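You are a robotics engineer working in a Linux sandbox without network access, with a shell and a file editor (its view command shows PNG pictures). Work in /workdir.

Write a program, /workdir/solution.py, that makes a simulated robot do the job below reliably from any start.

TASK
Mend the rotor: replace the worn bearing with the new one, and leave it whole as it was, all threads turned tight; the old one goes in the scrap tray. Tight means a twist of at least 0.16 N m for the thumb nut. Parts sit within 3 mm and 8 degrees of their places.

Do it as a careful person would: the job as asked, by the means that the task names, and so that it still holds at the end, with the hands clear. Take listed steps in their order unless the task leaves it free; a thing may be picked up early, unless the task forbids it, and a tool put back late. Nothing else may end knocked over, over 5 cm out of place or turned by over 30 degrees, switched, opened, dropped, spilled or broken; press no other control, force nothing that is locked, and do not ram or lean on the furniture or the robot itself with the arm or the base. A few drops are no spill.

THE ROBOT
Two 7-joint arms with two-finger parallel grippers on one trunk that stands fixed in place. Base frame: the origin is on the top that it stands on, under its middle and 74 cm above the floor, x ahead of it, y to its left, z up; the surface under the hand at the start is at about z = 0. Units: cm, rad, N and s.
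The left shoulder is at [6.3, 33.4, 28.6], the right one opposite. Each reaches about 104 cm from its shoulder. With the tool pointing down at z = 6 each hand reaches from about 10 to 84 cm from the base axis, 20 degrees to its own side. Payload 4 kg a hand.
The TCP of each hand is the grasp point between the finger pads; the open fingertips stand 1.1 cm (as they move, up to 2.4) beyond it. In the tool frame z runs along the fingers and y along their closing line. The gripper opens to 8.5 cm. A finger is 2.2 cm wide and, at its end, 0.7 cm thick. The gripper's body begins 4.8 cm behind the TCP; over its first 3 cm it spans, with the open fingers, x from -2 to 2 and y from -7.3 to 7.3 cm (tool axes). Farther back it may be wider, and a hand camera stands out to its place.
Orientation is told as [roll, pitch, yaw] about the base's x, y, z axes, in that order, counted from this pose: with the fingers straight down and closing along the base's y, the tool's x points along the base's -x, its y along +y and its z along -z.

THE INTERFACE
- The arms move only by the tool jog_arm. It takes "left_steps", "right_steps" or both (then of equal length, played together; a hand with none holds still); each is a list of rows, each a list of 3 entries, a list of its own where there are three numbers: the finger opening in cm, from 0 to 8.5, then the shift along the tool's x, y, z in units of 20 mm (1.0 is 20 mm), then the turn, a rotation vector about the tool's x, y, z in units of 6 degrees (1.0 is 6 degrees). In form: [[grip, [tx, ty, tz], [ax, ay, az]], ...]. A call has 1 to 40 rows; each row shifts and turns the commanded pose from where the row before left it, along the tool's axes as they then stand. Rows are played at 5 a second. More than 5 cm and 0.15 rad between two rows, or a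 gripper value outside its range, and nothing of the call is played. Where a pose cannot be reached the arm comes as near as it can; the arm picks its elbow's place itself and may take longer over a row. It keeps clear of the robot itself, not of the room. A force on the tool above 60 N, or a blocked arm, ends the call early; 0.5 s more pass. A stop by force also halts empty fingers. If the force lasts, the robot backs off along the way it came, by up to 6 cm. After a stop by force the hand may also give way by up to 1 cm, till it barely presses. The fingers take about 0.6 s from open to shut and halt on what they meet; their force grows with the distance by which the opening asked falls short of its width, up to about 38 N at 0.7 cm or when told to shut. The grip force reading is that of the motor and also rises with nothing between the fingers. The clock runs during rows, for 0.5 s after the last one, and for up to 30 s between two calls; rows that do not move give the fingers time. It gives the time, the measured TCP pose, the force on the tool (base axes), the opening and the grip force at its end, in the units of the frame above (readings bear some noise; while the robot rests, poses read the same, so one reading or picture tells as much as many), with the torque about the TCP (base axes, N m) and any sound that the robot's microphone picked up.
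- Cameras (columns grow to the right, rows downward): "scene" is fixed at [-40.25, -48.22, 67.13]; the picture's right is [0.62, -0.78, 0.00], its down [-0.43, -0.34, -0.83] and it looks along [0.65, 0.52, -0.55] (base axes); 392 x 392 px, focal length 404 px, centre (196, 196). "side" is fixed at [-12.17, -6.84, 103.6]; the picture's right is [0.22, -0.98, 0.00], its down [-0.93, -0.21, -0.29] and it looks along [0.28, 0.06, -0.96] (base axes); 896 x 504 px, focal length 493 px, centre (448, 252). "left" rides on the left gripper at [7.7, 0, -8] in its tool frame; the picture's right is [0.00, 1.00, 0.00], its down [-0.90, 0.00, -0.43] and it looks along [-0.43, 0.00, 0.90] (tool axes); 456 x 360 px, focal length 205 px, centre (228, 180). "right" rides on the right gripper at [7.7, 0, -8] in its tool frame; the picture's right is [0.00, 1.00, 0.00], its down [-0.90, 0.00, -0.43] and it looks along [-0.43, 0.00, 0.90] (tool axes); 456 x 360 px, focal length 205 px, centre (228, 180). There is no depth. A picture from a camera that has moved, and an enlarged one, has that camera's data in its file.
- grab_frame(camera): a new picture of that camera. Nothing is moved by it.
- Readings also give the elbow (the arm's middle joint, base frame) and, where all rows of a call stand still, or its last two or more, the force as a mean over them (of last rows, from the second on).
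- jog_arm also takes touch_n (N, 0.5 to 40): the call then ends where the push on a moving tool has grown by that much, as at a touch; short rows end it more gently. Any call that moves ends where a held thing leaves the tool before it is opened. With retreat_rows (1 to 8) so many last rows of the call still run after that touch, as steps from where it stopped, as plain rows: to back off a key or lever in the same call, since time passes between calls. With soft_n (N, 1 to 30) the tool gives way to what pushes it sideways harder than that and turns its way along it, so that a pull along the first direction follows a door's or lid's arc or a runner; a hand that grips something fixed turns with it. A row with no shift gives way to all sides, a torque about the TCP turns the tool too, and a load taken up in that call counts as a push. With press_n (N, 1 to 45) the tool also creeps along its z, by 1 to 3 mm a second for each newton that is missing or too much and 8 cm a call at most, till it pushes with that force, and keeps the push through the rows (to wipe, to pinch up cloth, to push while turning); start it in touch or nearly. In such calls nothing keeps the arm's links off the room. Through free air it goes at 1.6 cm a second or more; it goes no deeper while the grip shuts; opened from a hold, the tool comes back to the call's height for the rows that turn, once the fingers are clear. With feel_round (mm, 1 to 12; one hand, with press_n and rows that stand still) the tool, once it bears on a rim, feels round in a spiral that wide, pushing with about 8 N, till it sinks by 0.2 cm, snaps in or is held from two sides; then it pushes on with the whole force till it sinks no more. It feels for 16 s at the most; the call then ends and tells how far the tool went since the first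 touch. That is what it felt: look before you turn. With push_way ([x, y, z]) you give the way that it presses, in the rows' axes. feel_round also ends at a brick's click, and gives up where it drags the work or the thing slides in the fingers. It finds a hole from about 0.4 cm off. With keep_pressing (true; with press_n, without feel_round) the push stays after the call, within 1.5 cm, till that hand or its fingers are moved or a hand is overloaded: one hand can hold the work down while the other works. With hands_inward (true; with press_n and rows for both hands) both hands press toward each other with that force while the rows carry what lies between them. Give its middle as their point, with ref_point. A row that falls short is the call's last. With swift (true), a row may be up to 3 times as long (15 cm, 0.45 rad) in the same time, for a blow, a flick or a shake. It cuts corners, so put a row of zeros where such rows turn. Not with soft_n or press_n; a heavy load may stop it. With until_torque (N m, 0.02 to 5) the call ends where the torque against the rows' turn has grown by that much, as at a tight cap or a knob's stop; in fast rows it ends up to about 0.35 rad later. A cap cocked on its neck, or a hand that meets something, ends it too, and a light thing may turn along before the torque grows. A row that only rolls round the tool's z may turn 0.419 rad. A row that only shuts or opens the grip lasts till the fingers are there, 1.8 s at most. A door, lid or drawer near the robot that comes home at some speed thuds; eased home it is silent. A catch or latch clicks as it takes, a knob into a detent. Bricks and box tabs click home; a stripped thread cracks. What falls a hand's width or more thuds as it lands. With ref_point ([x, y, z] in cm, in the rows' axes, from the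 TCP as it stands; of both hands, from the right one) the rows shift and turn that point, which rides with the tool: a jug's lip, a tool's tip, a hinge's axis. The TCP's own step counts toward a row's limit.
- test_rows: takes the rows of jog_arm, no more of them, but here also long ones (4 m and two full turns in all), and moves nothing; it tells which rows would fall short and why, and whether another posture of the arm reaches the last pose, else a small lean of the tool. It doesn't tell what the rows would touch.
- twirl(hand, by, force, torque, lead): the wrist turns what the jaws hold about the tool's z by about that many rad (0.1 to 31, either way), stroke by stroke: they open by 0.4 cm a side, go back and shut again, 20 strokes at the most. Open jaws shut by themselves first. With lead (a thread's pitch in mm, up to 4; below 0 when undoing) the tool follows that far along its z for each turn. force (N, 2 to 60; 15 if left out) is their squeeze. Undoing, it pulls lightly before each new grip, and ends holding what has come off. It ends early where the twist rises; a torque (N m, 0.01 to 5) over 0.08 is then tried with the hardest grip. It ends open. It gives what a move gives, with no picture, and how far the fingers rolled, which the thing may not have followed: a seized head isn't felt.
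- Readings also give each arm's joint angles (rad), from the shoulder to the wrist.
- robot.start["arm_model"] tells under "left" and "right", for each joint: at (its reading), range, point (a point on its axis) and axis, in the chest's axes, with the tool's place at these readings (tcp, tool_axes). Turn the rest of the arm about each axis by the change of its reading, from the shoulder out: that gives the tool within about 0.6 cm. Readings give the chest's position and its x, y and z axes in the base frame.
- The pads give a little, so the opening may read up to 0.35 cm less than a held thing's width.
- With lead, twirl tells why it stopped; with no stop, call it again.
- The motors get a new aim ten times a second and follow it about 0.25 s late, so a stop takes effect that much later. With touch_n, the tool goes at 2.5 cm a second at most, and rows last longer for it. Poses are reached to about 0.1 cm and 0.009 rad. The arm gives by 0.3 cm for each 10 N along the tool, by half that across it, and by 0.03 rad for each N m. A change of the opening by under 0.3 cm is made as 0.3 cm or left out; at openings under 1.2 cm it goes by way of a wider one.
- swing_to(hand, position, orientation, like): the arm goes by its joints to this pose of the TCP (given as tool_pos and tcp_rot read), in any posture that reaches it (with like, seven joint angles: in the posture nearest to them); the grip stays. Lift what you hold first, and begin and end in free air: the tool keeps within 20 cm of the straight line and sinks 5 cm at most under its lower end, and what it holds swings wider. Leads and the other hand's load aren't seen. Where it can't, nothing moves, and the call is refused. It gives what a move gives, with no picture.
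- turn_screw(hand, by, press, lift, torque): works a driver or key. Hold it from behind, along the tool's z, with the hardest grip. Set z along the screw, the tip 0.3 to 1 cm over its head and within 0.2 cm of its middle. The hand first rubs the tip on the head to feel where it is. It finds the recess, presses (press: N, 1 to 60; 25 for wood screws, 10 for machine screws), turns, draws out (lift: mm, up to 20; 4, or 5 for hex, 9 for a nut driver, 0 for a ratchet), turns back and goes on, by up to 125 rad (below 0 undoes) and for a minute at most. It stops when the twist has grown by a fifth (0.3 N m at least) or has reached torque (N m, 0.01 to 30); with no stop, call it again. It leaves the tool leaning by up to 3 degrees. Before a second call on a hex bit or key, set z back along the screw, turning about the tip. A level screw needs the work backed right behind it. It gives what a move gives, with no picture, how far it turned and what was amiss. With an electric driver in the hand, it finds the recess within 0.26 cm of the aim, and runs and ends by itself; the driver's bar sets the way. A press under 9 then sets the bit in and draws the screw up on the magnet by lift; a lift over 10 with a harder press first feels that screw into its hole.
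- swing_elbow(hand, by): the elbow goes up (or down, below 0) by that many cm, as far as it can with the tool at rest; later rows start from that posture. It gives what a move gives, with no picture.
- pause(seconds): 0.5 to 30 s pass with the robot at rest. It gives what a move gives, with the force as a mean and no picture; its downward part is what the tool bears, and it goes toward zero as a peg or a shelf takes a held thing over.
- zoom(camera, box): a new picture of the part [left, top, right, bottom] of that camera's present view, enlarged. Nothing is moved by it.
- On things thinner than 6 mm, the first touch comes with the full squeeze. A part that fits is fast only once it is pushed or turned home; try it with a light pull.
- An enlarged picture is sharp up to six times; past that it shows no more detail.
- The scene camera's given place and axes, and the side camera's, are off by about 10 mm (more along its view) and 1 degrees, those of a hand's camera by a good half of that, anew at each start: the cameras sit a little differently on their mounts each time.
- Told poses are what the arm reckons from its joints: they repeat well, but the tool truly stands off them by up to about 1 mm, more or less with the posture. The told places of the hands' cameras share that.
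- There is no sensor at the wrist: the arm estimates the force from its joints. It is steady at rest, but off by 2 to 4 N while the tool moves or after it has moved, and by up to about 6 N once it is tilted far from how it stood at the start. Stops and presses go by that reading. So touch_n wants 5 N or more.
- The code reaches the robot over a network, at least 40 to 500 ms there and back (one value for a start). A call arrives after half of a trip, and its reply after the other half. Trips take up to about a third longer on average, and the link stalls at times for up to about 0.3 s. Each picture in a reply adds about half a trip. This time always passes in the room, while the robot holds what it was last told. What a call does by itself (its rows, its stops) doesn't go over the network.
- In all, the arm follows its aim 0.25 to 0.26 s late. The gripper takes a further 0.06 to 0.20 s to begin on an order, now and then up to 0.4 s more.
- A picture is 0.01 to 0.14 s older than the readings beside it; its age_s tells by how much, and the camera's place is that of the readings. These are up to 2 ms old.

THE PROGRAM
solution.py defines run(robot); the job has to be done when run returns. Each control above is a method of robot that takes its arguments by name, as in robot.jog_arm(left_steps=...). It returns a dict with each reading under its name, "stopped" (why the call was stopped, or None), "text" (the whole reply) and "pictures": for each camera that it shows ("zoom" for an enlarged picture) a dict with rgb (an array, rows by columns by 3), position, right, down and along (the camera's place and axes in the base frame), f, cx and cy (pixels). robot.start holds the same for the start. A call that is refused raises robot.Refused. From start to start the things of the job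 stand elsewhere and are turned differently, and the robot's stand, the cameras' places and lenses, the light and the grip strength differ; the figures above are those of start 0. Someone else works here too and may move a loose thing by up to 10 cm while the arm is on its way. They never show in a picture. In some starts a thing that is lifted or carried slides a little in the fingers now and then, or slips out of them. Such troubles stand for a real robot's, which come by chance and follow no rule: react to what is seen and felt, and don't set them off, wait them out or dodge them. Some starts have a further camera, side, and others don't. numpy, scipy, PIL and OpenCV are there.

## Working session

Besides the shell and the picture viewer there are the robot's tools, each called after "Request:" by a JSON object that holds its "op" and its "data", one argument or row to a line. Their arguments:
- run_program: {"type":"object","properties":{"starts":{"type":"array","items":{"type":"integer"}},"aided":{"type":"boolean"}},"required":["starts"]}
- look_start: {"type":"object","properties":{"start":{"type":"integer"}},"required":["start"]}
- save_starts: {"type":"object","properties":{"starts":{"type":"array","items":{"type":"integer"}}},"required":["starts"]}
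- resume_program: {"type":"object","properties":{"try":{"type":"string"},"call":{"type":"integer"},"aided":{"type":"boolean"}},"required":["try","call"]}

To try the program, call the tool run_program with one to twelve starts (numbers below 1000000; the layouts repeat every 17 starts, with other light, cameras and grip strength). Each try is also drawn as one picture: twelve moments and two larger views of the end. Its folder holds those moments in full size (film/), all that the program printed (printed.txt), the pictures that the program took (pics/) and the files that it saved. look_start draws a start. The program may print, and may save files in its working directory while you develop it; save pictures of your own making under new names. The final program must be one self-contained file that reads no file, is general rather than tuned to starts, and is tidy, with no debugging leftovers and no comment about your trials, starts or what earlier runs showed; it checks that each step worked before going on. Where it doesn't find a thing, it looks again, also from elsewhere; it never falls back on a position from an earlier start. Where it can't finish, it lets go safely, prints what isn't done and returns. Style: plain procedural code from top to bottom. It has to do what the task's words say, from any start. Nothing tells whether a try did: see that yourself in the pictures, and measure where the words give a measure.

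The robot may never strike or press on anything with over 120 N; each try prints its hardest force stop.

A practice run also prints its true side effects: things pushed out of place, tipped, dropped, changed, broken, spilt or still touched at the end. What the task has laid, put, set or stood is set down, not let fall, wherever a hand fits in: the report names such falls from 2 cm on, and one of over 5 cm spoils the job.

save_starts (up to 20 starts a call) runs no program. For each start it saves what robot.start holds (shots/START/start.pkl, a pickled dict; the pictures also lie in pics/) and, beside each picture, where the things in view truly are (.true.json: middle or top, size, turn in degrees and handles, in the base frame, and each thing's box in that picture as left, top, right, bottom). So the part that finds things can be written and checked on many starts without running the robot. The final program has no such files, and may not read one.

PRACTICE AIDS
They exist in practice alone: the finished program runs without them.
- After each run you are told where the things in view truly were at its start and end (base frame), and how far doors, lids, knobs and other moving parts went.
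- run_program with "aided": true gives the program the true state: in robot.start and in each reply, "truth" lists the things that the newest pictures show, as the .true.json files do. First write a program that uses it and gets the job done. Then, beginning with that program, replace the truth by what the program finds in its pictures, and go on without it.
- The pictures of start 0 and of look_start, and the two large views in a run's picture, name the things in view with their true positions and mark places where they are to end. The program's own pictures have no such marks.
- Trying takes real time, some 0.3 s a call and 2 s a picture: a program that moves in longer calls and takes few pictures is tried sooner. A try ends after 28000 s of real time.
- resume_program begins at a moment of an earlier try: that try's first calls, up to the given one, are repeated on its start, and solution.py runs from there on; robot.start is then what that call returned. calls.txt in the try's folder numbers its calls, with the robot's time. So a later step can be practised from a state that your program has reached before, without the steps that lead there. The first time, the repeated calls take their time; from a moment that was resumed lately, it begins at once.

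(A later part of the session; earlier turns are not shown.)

```bash
cd /workdir; ls; wc -l src/*.py; cat build.sh; cat src/a_head.py
```

```text
build.sh
dev
main.py
mont.py
pics
runs
shots
solution.py
src
start0
summ.py
  126 src/a_head.py
  227 src/b_see.py
  354 src/c_plan.py
  603 src/d_job.py
 1310 total
#!/bin/bash
cd /workdir; cat src/a_head.py src/b_see.py src/c_plan.py src/d_job.py > main.py
if [ "$1" = final ]; then cp main.py solution.py; else cat main.py dev/tail.py "$@" > solution.py; fi
python3 -m pyflakes main.py 2>/dev/null; python3 -c "import ast;ast.parse(open('solution.py').read())"; wc -l main.py
"""Mend the spray rotor: take it apart, swap the worn bearing for the new one and build it up again.

One hand does the work while the other arm stands tall out of the way. Lengths are in cm, angles in degrees.
A part's place is the middle of its top face. The hand's yaw is the direction in which its camera stands out,
and its tilt is how far it leans that way.
"""
from contextlib import suppress
from types import SimpleNamespace

import cv2
import numpy as np
from scipy import ndimage, optimize, signal, spatial
from scipy.spatial.transform import Rotation, Slerp

NUT, RINSE, RING, SPACER, WASH = "thumb nut", "rinse arm", "slide ring", "spacer", "wash arm"
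WORN, NEW, TRAY, ROTOR = "worn bearing", "new bearing", "scrap tray", "rotor"
STACK = [NUT, RINSE, RING, SPACER, WASH]

# Ways to hold a part: (dislike, tilt of the hand, how far the hub is from the pads toward the camera,
# yaw of the hand against a spray arm).
ROUND_HOLDS = [(0, 0, 0, 0), (2, -30, 0, 0), (3, -40, 0, 0)]
RINSE_HOLDS = [(0, 0, 0, 0), (1.5, 0, 0, 22), (1.5, 0, 0, -22), (2, -30, 0, 0), (3, -30, 0, 22), (3, -30, 0, -22),
               (4, -40, 0, 22), (4, -40, 0, -22), (5, -30, 3.5, 0), (6, -40, 3.5, 0)]
WASH_HOLDS = [(0, 0, 3.8, 0), (1, 0, 4.8, 0), (2, 0, -3.8, 0), (2, -30, 3.8, 0), (3, -40, 3.8, 0), (4, -30, 5.0, 0),
              (5, -40, 5.0, 0)]

# top: height of the top face on the spindle; rims: radii of the two edges on that face; bite: how far below it
# the fingertips go; reach and girth: half the length and width of a spray arm.
PARTS = {
    name: SimpleNamespace(top=top, height=height, radius=radius, rims=np.array(rims), bite=bite, reach=reach,
                          girth=girth, colour=colour, holds=holds)
    for name, top, height, radius, rims, bite, reach, girth, colour, holds in [
        (NUT, 13.9, 1.7, 1.7, (1.65, 0.6), 1.4, 0, 0, "green", ROUND_HOLDS),
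        (RINSE, 12.1, 2.0, 1.7, (1.67, 0.92), 1.55, 13.5, 0.7, None, RINSE_HOLDS),
        (RING, 10.1, 0.8, 2.0, (1.97, 0.89), 0.68, 0, 0, None, ROUND_HOLDS),
        (SPACER, 9.3, 2.0, 1.35, (1.31, 0.9), 1.4, 0, 0, None, ROUND_HOLDS),
        (WASH, 7.3, 2.6, 2.4, (2.38, 0.93), 2.15, 15.8, 1.65, None, WASH_HOLDS),
        (WORN, 4.7, 1.2, 2.1, (2.08, 0.9), 1.08, 0, 0, "brown", ROUND_HOLDS),
        (NEW, 4.7, 1.2, 2.1, (2.08, 0.9), 1.08, 0, 0, "blue", ROUND_HOLDS)]}
SPINDLE_TOP = 13.9
PITCH = 0.15
TRAY_HALF, TRAY_FLOOR, TRAY_RIM = np.array([5.7, 4.2]), 0.4, 2.6
HUES = {"green": (110, 170), "blue": (200, 245), "red": (-18, 14), "brown": (14, 48)}

TRAVEL_HEIGHT = 19.5  # of the TCP: whatever it carries clears the spindle
FINGER_GAP = 1.3  # how much wider than a part the fingers open
UPPER_ARM, FOREARM, HAND_LENGTH, SHOULDER_HEIGHT = 42.1, 31.4, 30.95, 28.6
MAST_FOOT, MAST_HEAD = np.array([0.0, 0.0, 10.0]), np.array([-19.0, 0.0, 84.0])
MAST_BAR = np.array([[-9.3, 0, 9.5], [4.3, 0, 9.5]])
MAP_HALF, MAP_STEP = 60, 0.5
ALL_YAWS = np.arange(0.0, 360, 15)
UNFIT = 50  # the cost from which a pose is out of the question
DETOUR = 12  # the cost of laying a part down to take it another way
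UP = np.array([0.0, 0.0, 1.0])


class Stuck(Exception):
    """The job cannot go on."""


class Slipped(Exception):
    """The held part has left the fingers."""


# ---------------------------------------------------------------- geometry

def heading(yaw):
    """The level unit vector(s) of that yaw."""
    angle = np.radians(yaw)
    return np.stack([np.cos(angle), np.sin(angle), np.zeros_like(angle)], -1)


def azimuth(vector):
    return np.degrees(np.arctan2(vector[..., 1], vector[..., 0]))


def wrapped(angle, period=360):
    return (angle + period / 2) % period - period / 2


def attitude(yaw, tilt=0):
    """The tool's axes, as the columns of a matrix, for one or many yaws and tilts."""
    yaw, tilt = np.broadcast_arrays(yaw, np.radians(tilt))
    ahead, cos, sin = heading(yaw), np.cos(tilt)[..., None], np.sin(tilt)[..., None]
    return np.stack([ahead * cos - UP * sin, heading(yaw - 90), -ahead * sin - UP * cos], -1)


def yaw_and_tilt(axes):
    yaw = azimuth(axes[:, 1]) + 90
    return yaw, np.degrees(np.arctan2(-axes[:, 2] @ heading(yaw), -axes[2, 2]))


def at_height(point, height):
    return np.array([point[0], point[1], height], float)


def fingertip(opening):
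    """How far the fingertips stand beyond the TCP."""
    return 5.715 * np.sqrt(1 - (opening / 11.43 - 0.103) ** 2) - 3.285


def make_hold(name, dislike, tilt, along, skew):
    """A way to hold a part, with the part's place in the tool frame."""
    part = PARTS[name]
    width = 2 * (part.girth if along else part.radius)
    axes, sine = attitude(0, tilt), np.sin(np.radians(tilt))
    tcp = np.array([-sine, 0, 1.1 * abs(sine) - part.bite]) - fingertip(width) * axes[:, 2]
    return SimpleNamespace(name=name, dislike=dislike, tilt=tilt, along=along, skew=skew, width=width,
                           offset=axes.T @ (np.array([along, 0, 0]) - tcp))


HOLDS = {name: [make_hold(name, dislike, tilt, along, skew + end) for dislike, tilt, along, skew in part.holds
                for end in ((0, 180) if part.reach else (0,))] for name, part in PARTS.items()}


def hold_pose(hold, face, yaw):
    """The pose(s) of the tool that put the held part's top face there."""
    axes = attitude(yaw, hold.tilt)
    return face - axes @ hold.offset, axes


def supposing(job, **changes):
    """The job as it would stand with these changes."""
    return SimpleNamespace(**{**vars(job), **changes})
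```

```bash
cd /workdir; cat src/b_see.py
```

```text
# ---------------------------------------------------------------- pictures

def make_view(job, picture, camera):
    """A picture in neutral colours, with its camera's pose as it is told."""
    rgb = picture["rgb"].astype(np.float32)
    if camera not in job.white:
        lit = rgb[(rgb.min(-1) > 25) & (rgb.max(-1) < 245)]
        job.white[camera] = np.median(lit.mean(1, keepdims=True) / lit, 0).astype(np.float32)
    return SimpleNamespace(rgb=rgb * job.white[camera], camera=camera, origin=np.array(picture["position"], float),
                           axes=np.column_stack([picture["right"], picture["down"], picture["along"]]),
                           f=picture["f"], centre=np.array([picture["cx"], picture["cy"]], float))


def camera_pose(job, view):
    """The camera's pose, set right by what is known of how it sits on its mount."""
    fault = job.mount_fault.get(view.camera, np.zeros(6))
    return view.origin + view.axes @ fault[:3], view.axes @ Rotation.from_rotvec(fault[3:]).as_matrix()


def project(job, view, points):
    origin, axes = camera_pose(job, view)
    local = (points - origin) @ axes
    return view.centre + view.f * local[..., :2] / np.maximum(local[..., 2:], 1e-3)


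def back_project(job, view, pixels, height):
    origin, axes = camera_pose(job, view)
    rays = (pixels - view.centre) / view.f @ axes[:, :2].T + axes[:, 2]
    return origin + rays * (height - origin[2]) / np.minimum(rays[..., 2:], -1e-3)


def sample(job, view, image, points):
    """The image's values at a two-dimensional array of points; zero out of view."""
    pixels = np.clip(project(job, view, points) - 0.5, -9, 9999).astype(np.float32)
    return cv2.remap(image, pixels[..., 0], pixels[..., 1], cv2.INTER_LINEAR)


def level_grid(middle, half, step):
    ticks = np.arange(-round(half / step), round(half / step) + 1) * step
    x, y = np.meshgrid(ticks, ticks)
    return middle + np.stack([x, y, 0 * x], -1)


def grab(job, camera=None):
    camera = camera or job.hand
    return make_view(job, job.robot.grab_frame(camera=camera)["pictures"][camera], camera)


def close_up(job, point, half):
    """An enlarged picture of the hand's camera that spans so many cm to each side of the point."""
    lens = job.lenses[job.hand]
    local = (job.axes.T @ (point - job.pos) - lens.origin) @ lens.axes
    middle = lens.centre + lens.f * local[:2] / local[2]
    span = lens.f * (half + 0.8) * np.linalg.norm(local) / local[2] ** 2
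    box = np.r_[np.maximum(middle - span, 0), np.minimum(middle + span, 2 * lens.centre)]
    if min(box[2:] - box[:2]) < 20:
        return grab(job)
    return make_view(job, job.robot.zoom(camera=job.hand, box=[int(v) for v in box])["pictures"]["zoom"], job.hand)


def coloured(rgb, colour):
    hue, saturation, value = np.moveaxis(cv2.cvtColor(rgb / 255, cv2.COLOR_RGB2HSV), -1, 0)
    low, high = HUES[colour]
    pale = 0.5 if colour in ("red", "blue") else 0.25
    return ((hue - low) % 360 < high - low) & (saturation > pale) & (value * saturation > 0.06)


def colour_spots(job, view, name):
    """(doubt, place) of the patches that have the thing's colour and size and aren't printed on paper."""
    part = PARTS.get(name, SimpleNamespace(colour="red", radius=5.5, height=TRAY_RIM))
    top = part.top if name == NUT else part.height
    depth = 1.0 if name == NUT else part.height
    mask = coloured(view.rgb, part.colour)
    grey = view.rgb.mean(-1)
    patches, _ = ndimage.label(ndimage.binary_dilation(mask, iterations=2))
    spots = []
    for index in np.nonzero(np.bincount(patches[mask], minlength=1) >= 12)[0]:
        patch = mask & (patches == index)
        middle = np.argwhere(patch).mean(0)[::-1] + 0.5
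        place = at_height(back_project(job, view, middle, top - depth / 2), top)
        if np.hypot(*place[:2]) > 75:
            continue
        rim = place + part.radius * heading(np.arange(0, 360, 20))
        outline = project(job, view, np.vstack([rim, rim - depth * UP])).astype(np.float32)
        size = patch.sum() / (0.9 * cv2.contourArea(cv2.convexHull(outline)))
        away = ndimage.distance_transform_edt(~patch) / np.ptp(outline[:, 0])
        around = grey[(away > 0.2) & (away < (0.4 if name == TRAY else 1.2))]
        paper = np.mean(around > 1.25 * view.rgb[patch].max(1).mean())
        if 0.25 < size < 1.6 and paper < 0.7:
            spots.append((abs(np.log(size)) + 1.5 * paper, place))
    return sorted(spots, key=lambda spot: spot[0])


def slopes(image):
    """Gradients of the three colours' logarithms, as complex numbers."""
    logs = np.log(image + 15)
    return sum(unit * ndimage.gaussian_filter(logs, (1.2, 1.2, 0), order=order)
               for unit, order in ((1, (0, 1, 0)), (1j, (1, 0, 0))))


def find_face(job, view, name, guess, search):
    """The middle of the part's top face, from its two round edges, within so many cm of the guess; or None."""
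    part = PARTS[name]
    step = max(0.025, 0.5 * np.linalg.norm(guess - view.origin) / view.f)
    size = int(part.rims[0] / step) + 6
    grid = level_grid(guess, search + size * step, step)
    image = sample(job, view, view.rgb, grid)
    slope = slopes(image)
    edges = (slope ** 2).sum(-1)
    edges /= abs(edges) + 0.015 ** 2
    spokes = level_grid(np.zeros(3), size * step, step) @ [1, 1j, 0] + 1e-9
    fits = []
    for rim in part.rims:
        ring = np.exp(-0.5 * ((abs(spokes) - rim) / (1.6 * step)) ** 2)
        fits.append(signal.fftconvolve(edges, ring / ring.sum() * spokes.conj() / spokes, "valid").real)
    face = (abs(spokes) > part.rims[1]) & (abs(spokes) < part.rims[0])
    tint = coloured(image, part.colour) if part.colour else ~sum(coloured(image, c) for c in HUES).astype(bool)
    tinted = signal.fftconvolve(tint, face / face.sum(), "valid") > 0.6
    score = np.sqrt(np.maximum(fits[0], 0) * np.maximum(fits[1], 0)) * tinted
    if score.max() < 0.4:
        return None
    row, column = np.unravel_index(score.argmax(), score.shape)
    middle, scale = np.array([column + size, row + size], float), 1.0
    rays = heading(np.arange(0, 360, 5))[:, :2]
    for window in (5, 3):
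        shifts, terms, misses = np.linspace(-window, window, 31), [], []
        for rim in part.rims / step:
            probes = (middle + rays[:, None] * (scale * rim + shifts)[:, None]).astype(np.float32)
            across = sum(cv2.remap(np.float32(values), probes[..., 0], probes[..., 1], cv2.INTER_LINEAR)
                         * rays[:, axis, None, None] for axis, values in enumerate((slope.real, slope.imag)))
            strength = np.linalg.norm(across, axis=-1)
            peak = strength.argmax(1)
            seen = (peak > 0) & (peak < 30) & (strength.max(1) > 0.012)
            terms.append(np.column_stack([rays, np.full(len(rays), rim)])[seen])
            misses.append(shifts[peak][seen])
        terms, misses = np.vstack(terms), np.concatenate(misses)
        change = optimize.least_squares(lambda x: terms @ x - misses, np.zeros(3), loss="cauchy", f_scale=0.7).x
        middle, scale = middle + change[:2], scale + change[2]
    return grid[0, 0] + step * np.append(middle, 0)


def arm_yaw(job, views, name, face, guess=0, span=90):
    """The yaw at which a spray arm with its hub there stands out best from what is beside it."""
    part = PARTS[name]
    yaws = guess + np.arange(-span - 4, span + 4.1, 0.5)
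    stations = np.linspace(4, part.reach - 1.2, 18)
    girth = part.girth - (0.025 * (stations - 4) if name == WASH else 0 * stations)
    stations, girth = np.r_[stations, -stations], np.r_[girth, girth]
    axis = face - UP * part.height / 2 + heading(yaws)[:, None] * stations[:, None]
    across = heading(yaws + 90)[:, None]
    score = np.zeros(len(yaws))
    for view in views:
        logs = np.log(view.rgb.mean(-1) + 15)
        for side in (-1, 1):
            inner, outer = (sample(job, view, logs, axis + side * across * (girth + shift)[:, None])
                            for shift in (-0.4, 0.45))
            score += np.where((inner > 0) & (outer > 0), np.clip(inner - outer, -0.3, 0.3), 0).sum(1)
        if name == RINSE:
            brass = cv2.GaussianBlur(np.float32(coloured(view.rgb, "brown")), (0, 0), 1)
            nozzles = face + heading(yaws)[:, None] * np.array([-11.5, -6.5, 6.5, 11.5])[:, None]
            score += 4 * sample(job, view, brass, nozzles).sum(1)
    return yaws[8:-8][ndimage.gaussian_filter1d(score, 2)[8:-8].argmax()]


def tray_outline(job, view, guess):
    """The tray's place and yaw, if its whole rim shows near the guess."""
    grid = level_grid(at_height(guess, TRAY_RIM), 20, 0.1)
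    red = ndimage.binary_opening(coloured(sample(job, view, view.rgb, grid), "red"), iterations=2)
    patches, _ = ndimage.label(ndimage.binary_dilation(red, iterations=16))
    if not red.any():
        return None
    points = grid[red & (patches == np.bincount(patches[red]).argmax())][:, :2]
    middle, sides, yaw = cv2.minAreaRect(points.astype(np.float32))
    if np.abs(np.sort(sides)[::-1] - 2 * TRAY_HALF).max() > 1.0:
        return None
    return SimpleNamespace(face=at_height(middle, TRAY_RIM), yaw=yaw + 90 * (sides[1] > sides[0]))


def table_votes(job, view):
    """For each cell of the map: 1 if this view shows bare table there, -1 if something else, 0 if it is hidden."""
    grid = level_grid(job.spindle, MAP_HALF, MAP_STEP)
    origin, axes = camera_pose(job, view)
    fingers = hand_spheres(view.opening)
    spheres = [np.column_stack([view.pos + fingers[:, :3] @ view.tool.T, fingers[:, 3] + 0.5])[fingers[:, 2] > -8]]
    rods = [(MAST_FOOT, MAST_HEAD, 2.4), (*MAST_BAR, 3.0)] + [(base, base + 50 * UP, 5) for base in job.bases.values()]
    spheres += [np.column_stack([np.linspace(first, last, 50), np.full(50, radius)]) for first, last, radius in rods]
    hidden = np.zeros(view.rgb.shape[:2], np.uint8)
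    for *middle, radius in np.vstack(spheres):
        depth = (middle - origin) @ axes[:, 2]
        if depth > 0.5 * np.linalg.norm(middle - origin):
            spot = project(job, view, np.array(middle))
            cv2.circle(hidden, (int(spot[0]), int(spot[1])), int(1.2 * view.f * radius / depth), 1, -1)
    shown = sample(job, view, 1 - np.float32(hidden), grid) > 0.99
    shown &= np.linalg.norm(grid - origin, axis=-1) < 2 * origin[2]
    image = sample(job, view, cv2.GaussianBlur(view.rgb, (0, 0), 1), grid) + 5
    near = shown & (np.linalg.norm(grid - at_height(origin, 0), axis=-1) < 30)
    tone = np.log(image / np.percentile(image[near], 40, axis=0))
    return shown * np.where((tone.mean(-1) < 0.55) & (np.ptp(tone, axis=-1) < 0.25), 1, -1)


def room_around(cells):
    """Each cell's distance to the nearest of these."""
    return ndimage.distance_transform_edt(~cells) * MAP_STEP if cells.any() else np.full(cells.shape, 99.0)


def update_map(job):
    """From all views so far: how far each cell is from anything but bare table, and from big unknown things."""
    grid = level_grid(job.spindle, MAP_HALF, MAP_STEP)
    votes = sum(table_votes(job, view) for view in job.overviews)
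    strange = (votes < 0) & (np.linalg.norm(grid - job.spindle, axis=-1) > 19)
    if TRAY in job.places:
        strange &= np.linalg.norm(grid - at_height(job.places[TRAY].face, 0), axis=-1) > 8
    cores = room_around(~strange) > 1.2
    patches, _ = ndimage.label(room_around(cores) < 5.5)
    big = np.zeros(cores.shape, np.uint8)
    for index in np.nonzero(np.bincount(patches[cores], minlength=1) * MAP_STEP ** 2 > 25)[0]:
        cv2.fillConvexPoly(big, cv2.convexHull(np.argwhere((cores & (patches == index)).T).astype(np.int32)), 1)
    job.big_room = room_around(big > 0) - 1.5
    job.bare_room = np.minimum(room_around(votes <= 0), job.big_room)


def map_value(job, cells, points):
    index = (points[..., :2] - job.spindle[:2] + MAP_HALF) / MAP_STEP
    index = np.clip(np.round(index).astype(int), 0, len(cells) - 1)
    return cells[index[..., 1], index[..., 0]]
```

```bash
cd /workdir; cat src/c_plan.py
```

```text
# ---------------------------------------------------------------- room for the hand

def hand_spheres(opening):
    """Spheres (x, y, z, radius) in the tool frame that fill out the hand and the wrist."""
    tip, half = fingertip(opening), opening / 2
    spheres = [(0, 0, -9.5, 3.9), (0, 0, -13, 4.2), (8.3, 0, -9.3, 1.9), (5.5, 0, -10.5, 1.3), (-4.2, 0, -10, 2.2)]
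    spheres += [(0, 0, z, 4.8) for z in (-17.5, -22, -26.5, -31)]
    for side in (-1, 1):
        spheres += [(x, side * (half + 0.35), tip - back, 0.6) for x in (-0.55, 0.55) for back in (0.6, 1.7, 2.8)]
        spheres += [(0, side * (half + 1.2), tip - 4.5, 1.6), (0, side * min(half + 2.0, 5.3), -4.8, 2.0),
                    (0, side * 3.2, -7.3, 2.3), (6, side * 2.6, -16, 2.1)]
    return np.array(spheres)


def part_spheres(name, yaw):
    """Spheres that fill out a part, from the middle of its top face."""
    part = PARTS[name]
    spheres = [(0, 0, -part.height / 2, part.radius)]
    if part.reach:
        radius = max(part.girth - 0.3, 0.9)
        spheres += [(*(heading(yaw) * along - UP * part.height / 2), radius)
                    for along in np.linspace(radius - part.reach, part.reach - radius, 12)]
    return np.array(spheres)


def obstacles(job, skip):
    """All that is known to stand around, as upright slabs with round ends: (end, end, radius, foot, top)."""
    slabs = [((0, 0), (0, 0), 5.3, 0, 8.5), ((-9.3, 0), (4.3, 0), 2.8, 8.5, 10.5)]
    for hand, base in job.bases.items():
        slabs += [(base, base, 4.8, 0, 17), (base, base, 5.4, 17, 34 if hand == job.hand else 45)]
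    if ROTOR not in skip and job.spindle is not None:
        slabs += [(job.spindle, job.spindle, radius, 0, top) for radius, top in ((7, 1), (3, 3.5), (0.8, SPINDLE_TOP))]
    for name, place in [*job.places.items(), *job.reserved.items()]:
        if name in skip or (ROTOR in skip and on_spindle(job, place)):
            continue
        if name == TRAY:
            along, across = heading(place.yaw) * TRAY_HALF[0], heading(place.yaw + 90) * TRAY_HALF[1]
            corners = place.face + np.array([along + across, along - across, -along - across, across - along])
            slabs += [(corners[index - 1], corners[index], 0.4, 0, TRAY_RIM) for index in range(4)]
        else:
            part, top = PARTS[name], place.face[2]
            arm = heading(place.yaw) * max(part.reach - part.girth, 0)
            slabs += [(place.face, place.face, part.radius, top - part.height, top),
                      (place.face - arm, place.face + arm, part.girth, top - part.height, top)]
    return slabs


def on_spindle(job, place):
    return np.linalg.norm((place.face - job.spindle)[:2]) < 0.7


def gaps(job, points, skip, from_above=False):
    """The points' distances to the nearest obstacle; from above, heights don't count."""
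    flat, height = points[..., 0] + 1j * points[..., 1], points[..., 2]
    mast = MAST_HEAD - MAST_FOOT
    share = np.clip((points - MAST_FOOT) @ mast / (mast @ mast), 0, 1)
    nearest = np.linalg.norm(points - MAST_FOOT - share[..., None] * mast, axis=-1) - 1.9
    for first, last, radius, foot, top in obstacles(job, skip):
        first, line = complex(*first[:2]), complex(*last[:2]) - complex(*first[:2])
        share = np.clip(((flat - first) / line).real, 0, 1) if line else 0
        beside = abs(flat - first - share * line) - radius
        over = np.full_like(beside, -99) if from_above else np.maximum(height - top, foot - height)
        nearest = np.minimum(nearest, np.where((beside > 0) & (over > 0), np.hypot(beside, over),
                                               np.maximum(beside, over)))
    return nearest


def beyond_table(job, points):
    """How far the points lie outside of what is known to be table, and in which direction."""
    sides = spatial.ConvexHull(np.array(job.table)[:, :2]).equations
    over = points[..., :2] @ sides[:, :2].T + sides[:, 2]
    return over.max(-1), sides[over.argmax(-1), :2]


def wrist_azimuth(job, pos, axes):
    return azimuth(pos - HAND_LENGTH * axes[..., 2] - job.bases[job.hand])


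def upper_arm_rise(reach):
    """How steeply the upper arm stands (rad), elbow up, when the wrist is that far from the shoulder."""
    span = np.linalg.norm(reach, axis=-1)
    return np.arcsin(reach[..., 2] / span) + np.arccos(
        np.clip((UPPER_ARM ** 2 + span ** 2 - FOREARM ** 2) / (2 * UPPER_ARM * span), -1, 1))


def pose_costs(job, pos, axes, opening, hold=None, skip=()):
    """How bad each of many poses is, by its room and by how near the arm comes to its limits, elbow up."""
    shoulder = at_height(job.bases[job.hand], SHOULDER_HEIGHT)
    wrist = pos - HAND_LENGTH * axes[:, :, 2]
    span, facing = np.linalg.norm(wrist - shoulder, axis=1), wrist_azimuth(job, pos, axes)
    slope = upper_arm_rise(wrist - shoulder)
    elbow = shoulder + UPPER_ARM * (heading(facing) * np.cos(slope)[:, None] + UP * np.sin(slope)[:, None])
    bend = np.degrees(np.arccos(np.clip(((wrist - elbow) * axes[:, :, 2]).sum(1) / FOREARM, -1, 1)))
    roll = abs(wrapped(azimuth(axes[:, :, 1]) + 90 - facing))

    spheres = hand_spheres(opening)
    if hold:
        load = part_spheres(hold.name, -hold.skew)
        load[:, :3] = hold.offset + load[:, :3] @ attitude(0, hold.tilt)
        spheres = np.vstack([spheres, load])
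    forearm = wrist[:, None] + (elbow - wrist)[:, None] * np.array([0.2, 0.4, 0.6, 0.8, 1.0])[:, None]
    points = np.hstack([pos[:, None] + spheres[:, :3] @ axes.transpose(0, 2, 1), forearm])
    radii = np.append(spheres[:, 3], np.full(5, 4.5))
    room = (gaps(job, points, skip) - radii).min(1)

    cost = np.maximum(3 - room, 0) ** 2 / 3
    cost += np.maximum(np.maximum(28 - span, span - 67), 0) / 2 + np.maximum(roll - 140, 0) / 15
    cost += np.maximum(-UPPER_ARM * np.cos(slope) - 3, 0) / 2  # no camera has seen what is behind the shoulder
    idle = next(base for hand, base in job.bases.items() if hand != job.hand)
    cost += 2 * np.maximum(14.5 - np.linalg.norm((points[:, radii > 4.4] - idle)[..., :2], axis=-1).min(1), 0)
    cost += UNFIT * ((room < 0.15) | (span < 24.8) | (span > 72.3) | (roll > 169) | (bend > 114) | (abs(facing) > 165))
    if job.big_room is not None:
        beside = np.where(points[..., 2] - radii < 29, map_value(job, job.big_room, points) - radii, 99).min(1)
        cost += np.minimum(np.maximum(4 - beside, 0) ** 2 / 2, 30)
    return cost


def site_costs(job, hold, face, yaws, skip, loaded=False):
    """How bad it is to work on a part at that place with each of the yaws, coming from straight above."""
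    pos, axes = hold_pose(hold, face, yaws)
    if ROTOR in skip and hold.name in (WORN, NEW) and not hold.tilt:
        return np.full(len(pos), UNFIT)  # a bearing sits so low that the palm has to lean past the spindle
    heights = (pos[:, 2], (2 * pos[:, 2] + TRAVEL_HEIGHT) / 3, np.full(len(pos), TRAVEL_HEIGHT))
    return np.max([pose_costs(job, np.column_stack([pos[:, :2], height]), axes, hold.width + FINGER_GAP,
                              hold if loaded else None, skip) for height in heights], 0)


def turns_to(job, pos, axes):
    """By how much the yaw has to change to get to the pose(s) without passing the wrist's stop."""
    yaw, facing = yaw_and_tilt(job.axes)[0], wrist_azimuth(job, job.pos, job.axes)
    joint = np.degrees(reading(job, "joint angles")[6]) * job.senses[job.hand]
    roll = joint + wrapped(yaw - facing - joint)
    new_facing = wrist_azimuth(job, pos, axes)
    return new_facing - facing + wrapped(azimuth(axes[..., 1]) + 90 - new_facing) - roll


def find_route(job, pos, axes, then=()):
    """A clear way to the pose, as a list of poses, that the arm can follow and go on from; or None."""
    start = np.r_[job.pos, yaw_and_tilt(job.axes)]
    end = np.r_[pos, start[3] + turns_to(job, pos, axes), yaw_and_tilt(axes)[1]]
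    share = np.linspace(0, 1, 25)
    bulges = [np.zeros(3)] + [size * heading(yaw) for size in (7, 14, 22) for yaw in range(0, 360, 45)]
    timings = [share, np.clip(2 * share, 0, 1), np.clip(2 * share - 1, 0, 1), np.clip(2 * share - 0.5, 0, 1)]
    routes = []
    for timing in timings:
        for bulge in bulges:
            route = start + (end - start) * np.column_stack([share, share, share, timing, timing])
            route[:, :3] += bulge * np.minimum(1.3 * np.sin(np.pi * share), 1)[:, None]
            steps = np.diff(route, axis=0)
            rows = np.maximum(np.linalg.norm(steps[:, :3], axis=1) / 4, np.linalg.norm(steps[:, 3:], axis=1) / 7.8)
            routes.append((route, np.r_[0, np.cumsum(rows + 1e-6)]))
    states = np.vstack([route for route, _ in routes])
    costs = pose_costs(job, states[:, :3], attitude(states[:, 3], states[:, 4]), job.held.width if job.held else 5.5,
                       job.held).reshape(len(routes), -1)
    worst = costs.max(1) - costs[:, [0, -1]].max(1)
    ranks = worst + 2 * costs.mean(1) + 0.08 * np.array([rows[-1] for _, rows in routes])
    if job.held:
        ranks += 0.2 * np.maximum(beyond_table(job, states)[0], 0).reshape(len(routes), -1).max(1)
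    for index in [index for index in np.argsort(ranks) if worst[index] < 20][:3]:
        route, rows = routes[index]
        marks = np.linspace(0, rows[-1], int(rows[-1]) + 2)[1:]
        poses = [(state[:3], attitude(*state[3:]))
                 for state in np.column_stack([np.interp(marks, rows, column) for column in route.T])]
        if in_reach(job, poses[::-3][::-1] + list(then)):
            return poses
    return None


# ---------------------------------------------------------------- moving

def reading(job, name):
    return np.array(job.reply[f"{job.hand}_{name}"], float)


def read_pose(job):
    job.pos = reading(job, "tool_pos")
    job.axes = Rotation.from_euler("xyz", reading(job, "tcp_rot")).as_matrix() @ attitude(180)


def rows_through(job, poses, step, turn):
    """Rows that lead the tool through the poses, each at most so long (cm) and turning so much (rad).

    The arm keeps its aim in whole tenths of a millimetre. So do the rows, or the rounding would add up.
    """
    pos, axes, rows = job.pos.round(2), job.axes, []
    for next_pos, next_axes in poses:
        spin = Rotation.from_matrix(axes.T @ next_axes).as_rotvec()
        count = int(max(np.linalg.norm(next_pos - pos) / step, np.linalg.norm(spin) / turn)) + 1
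        for point in np.linspace(pos, next_pos, count + 1)[1:].round(2):
            rows.append([float(job.opening), (axes.T @ (point - pos) / 2).tolist(),
                         (np.degrees(spin) / count / 6).tolist()])
            pos, axes = point, axes @ Rotation.from_rotvec(spin / count).as_matrix()
    return rows


def in_reach(job, poses):
    rows = rows_through(job, poses, 15, 0.6)
    return "every row is in reach" in job.robot.test_rows(**{f"{job.hand}_steps": rows[:40]})["text"]


def move(job, poses, step=4.5, turn=0.145, still=0, **guards):
    """Lead the tool through the poses; tells whether it got to the end."""
    rows = rows_through(job, poses, step, turn) + [[float(job.opening), [0, 0, 0], [0, 0, 0]]] * still
    job.pos, job.axes = poses[-1]
    for first in range(0, len(rows), 40):
        job.reply = job.robot.jog_arm(**{f"{job.hand}_steps": rows[first:first + 40]}, **guards)
        arrived = not job.reply["stopped"] and "out of reach" not in job.reply["text"]
        if not arrived:
            read_pose(job)
            break
    if job.held and reading(job, "width") < 0.6:
        raise Slipped
    return arrived


def shift(job, by, **options):
    return move(job, [(job.pos + by, job.axes)], **options)


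def set_fingers(job, opening):
    job.opening = opening
    shift(job, 0)


def rise(job):
    if job.pos[2] < TRAVEL_HEIGHT - 0.3:
        top = at_height(job.pos, TRAVEL_HEIGHT)
        move(job, [(at_height(job.pos, min(job.pos[2] + 1.5, top[2])), job.axes), (top, job.axes)], step=3.0)


def lower(job, height):
    """Feel the way down to where the TCP should come to rest; tells how far above that it is held up."""
    push = 7
    for _ in range(6):
        before = job.pos[2]
        near = before < height + 0.75
        goal = at_height(job.pos, height - 0.6 if near else height + 0.5)
        if move(job, [(goal, job.axes)], step=0.13 if near else 0.5, touch_n=push - 2 * near):
            if near:
                break
        elif job.pos[2] < height + 0.2 or (push > 7 and job.pos[2] > before - 0.2):
            break
        else:
            push = 12
    return job.pos[2] - height


def swing(job, pos, axes, joints):
    """Go to the pose in the posture nearest to these joint angles, if the arm can."""
    turn = Rotation.from_matrix(axes @ attitude(180).T).as_euler("xyz")
    with suppress(job.robot.Refused):
        job.reply = job.robot.swing_to(hand=job.hand, position=pos.tolist(), orientation=turn.tolist(),
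                                       like=[float(angle) for angle in joints])
        read_pose(job)


def raise_elbow(job):
    """Bring the elbow back over the line from shoulder to wrist if it has wandered to one side."""
    base, facing = job.bases[job.hand], wrist_azimuth(job, job.pos, job.axes)
    if abs((reading(job, "elbow") - base) @ heading(facing + 90)) > 6:
        lean = np.pi / 2 - upper_arm_rise(job.pos - HAND_LENGTH * job.axes[:, 2] - at_height(base, SHOULDER_HEIGHT))
        swing(job, job.pos, job.axes,
              np.r_[np.radians(facing) * job.senses[job.hand], lean, 0, reading(job, "joint angles")[3:]])


def travel(job, route):
    """Follow a route piece by piece, with the elbow kept up."""
    for piece in np.array_split(np.arange(len(route)), len(route) // 10 + 1):
        if not move(job, [route[index] for index in piece]):
            return False
        raise_elbow(job)
    return True


def go_to_best(job, pos, axes, costs, drop=0.0, hover=0.0, tries=10):
    """Travel to the best of the poses from which the tool can also sink by drop, and sink until hover is left."""
    rise(job)
    drop = np.broadcast_to(drop, len(pos))
    for index in np.argsort(costs + abs(turns_to(job, pos, axes)) / 150)[:tries]:
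        if costs[index] >= UNFIT:
            break
        route = find_route(job, pos[index], axes[index], [(pos[index] - drop[index] * UP, axes[index])])
        if route and hover is None:
            return index
        if route and travel(job, route) and shift(job, min(hover - drop[index], 0) * UP):
            read_pose(job)
            return index
    return None


def approach(job, hold, face, yaws, skip, hover=None):
    """Go over a place with the best of the yaws and tell it, or None. Without hover, only try it out."""
    yaws = np.atleast_1d(yaws)
    pos, axes = hold_pose(hold, face, yaws)
    above = np.column_stack([pos[:, :2], np.full(len(pos), TRAVEL_HEIGHT)])
    costs = site_costs(job, hold, face, yaws, skip, loaded=bool(job.held) and ROTOR not in skip)
    index = go_to_best(job, above, axes, costs, TRAVEL_HEIGHT - pos[:, 2], hover)
    return None if index is None else yaws[index]


def look_down(job, point, height=24, yaws=ALL_YAWS, back=3):
    """A wide picture from over the point, with the TCP that far back from it; or None if the hand can't get there."""
    tilts = [job.held.tilt] if job.held else [0, -25]
    asides = [np.zeros(3)] + [size * heading(yaw) for size in (7, 14) for yaw in range(0, 360, 60)]
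    choices = [(at_height(point - back * heading(yaw) + aside, height), attitude(yaw, tilt),
                0.3 * np.linalg.norm(aside) + abs(tilt) / 15) for yaw in yaws for tilt in tilts for aside in asides]
    pos, axes, dislike = (np.array(column) for column in zip(*choices))
    if go_to_best(job, pos, axes, dislike + pose_costs(job, pos, axes, 5.5, job.held)) is None:
        return None
    view = grab(job)
    view.pos, view.tool, view.opening = job.pos, job.axes, reading(job, "width")
    return view


def stand_aside(job):
    """Stretch the arm up over its base, leaning away from the rotor if that is close by."""
    shift(job, max(32 - job.pos[2], 0) * UP)
    base = job.bases[job.hand]
    facing = azimuth(job.spindle - base)
    start, yaw = wrist_azimuth(job, job.pos, job.axes), yaw_and_tilt(job.axes)[0]
    swivel = Rotation.from_euler("zyz", [-facing, -75, facing], degrees=True).as_matrix()
    blend = Slerp([0, 1], Rotation.from_matrix([job.axes, swivel @ attitude(yaw + facing - start)]))
    wrists = np.linspace(job.pos - HAND_LENGTH * job.axes[:, 2], at_height(base + 16 * heading(facing), 97), 11)
    way = [(wrist + HAND_LENGTH * axes[:, 2], axes)
           for wrist, axes in zip(wrists, blend(np.linspace(0, 1, 11)).as_matrix())]
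    move(job, way[1:])
    joints = reading(job, "joint angles")
    job.parked[job.hand] = SimpleNamespace(way=way, joints=joints)
    if np.linalg.norm(job.spindle - base) < 14:
        sense = job.senses[job.hand]
        axes = attitude(facing, -90) @ Rotation.from_euler("z", -joints[6] * sense).as_matrix()
        swing(job, at_height(base + 15.6 * heading(facing), 98), axes,
              [np.radians(facing) * sense, -0.44, 0, 0.52, 0, 1.49, joints[6]])


def use_hand(job, hand):
    job.hand = hand
    job.opening = min(float(reading(job, "width")), 8.5)
    read_pose(job)


def change_hands(job, hand):
    """Stand the other arm aside and get this one ready to work."""
    for other in job.bases:
        if other != hand and other not in job.parked:
            use_hand(job, other)
            stand_aside(job)
    if hand != job.hand:
        use_hand(job, hand)
    if hand in job.parked:
        parked = job.parked.pop(hand)
        if np.linalg.norm(job.pos - parked.way[-1][0]) > 10:
            swing(job, *parked.way[-1], parked.joints)
        move(job, parked.way[::-1])
```

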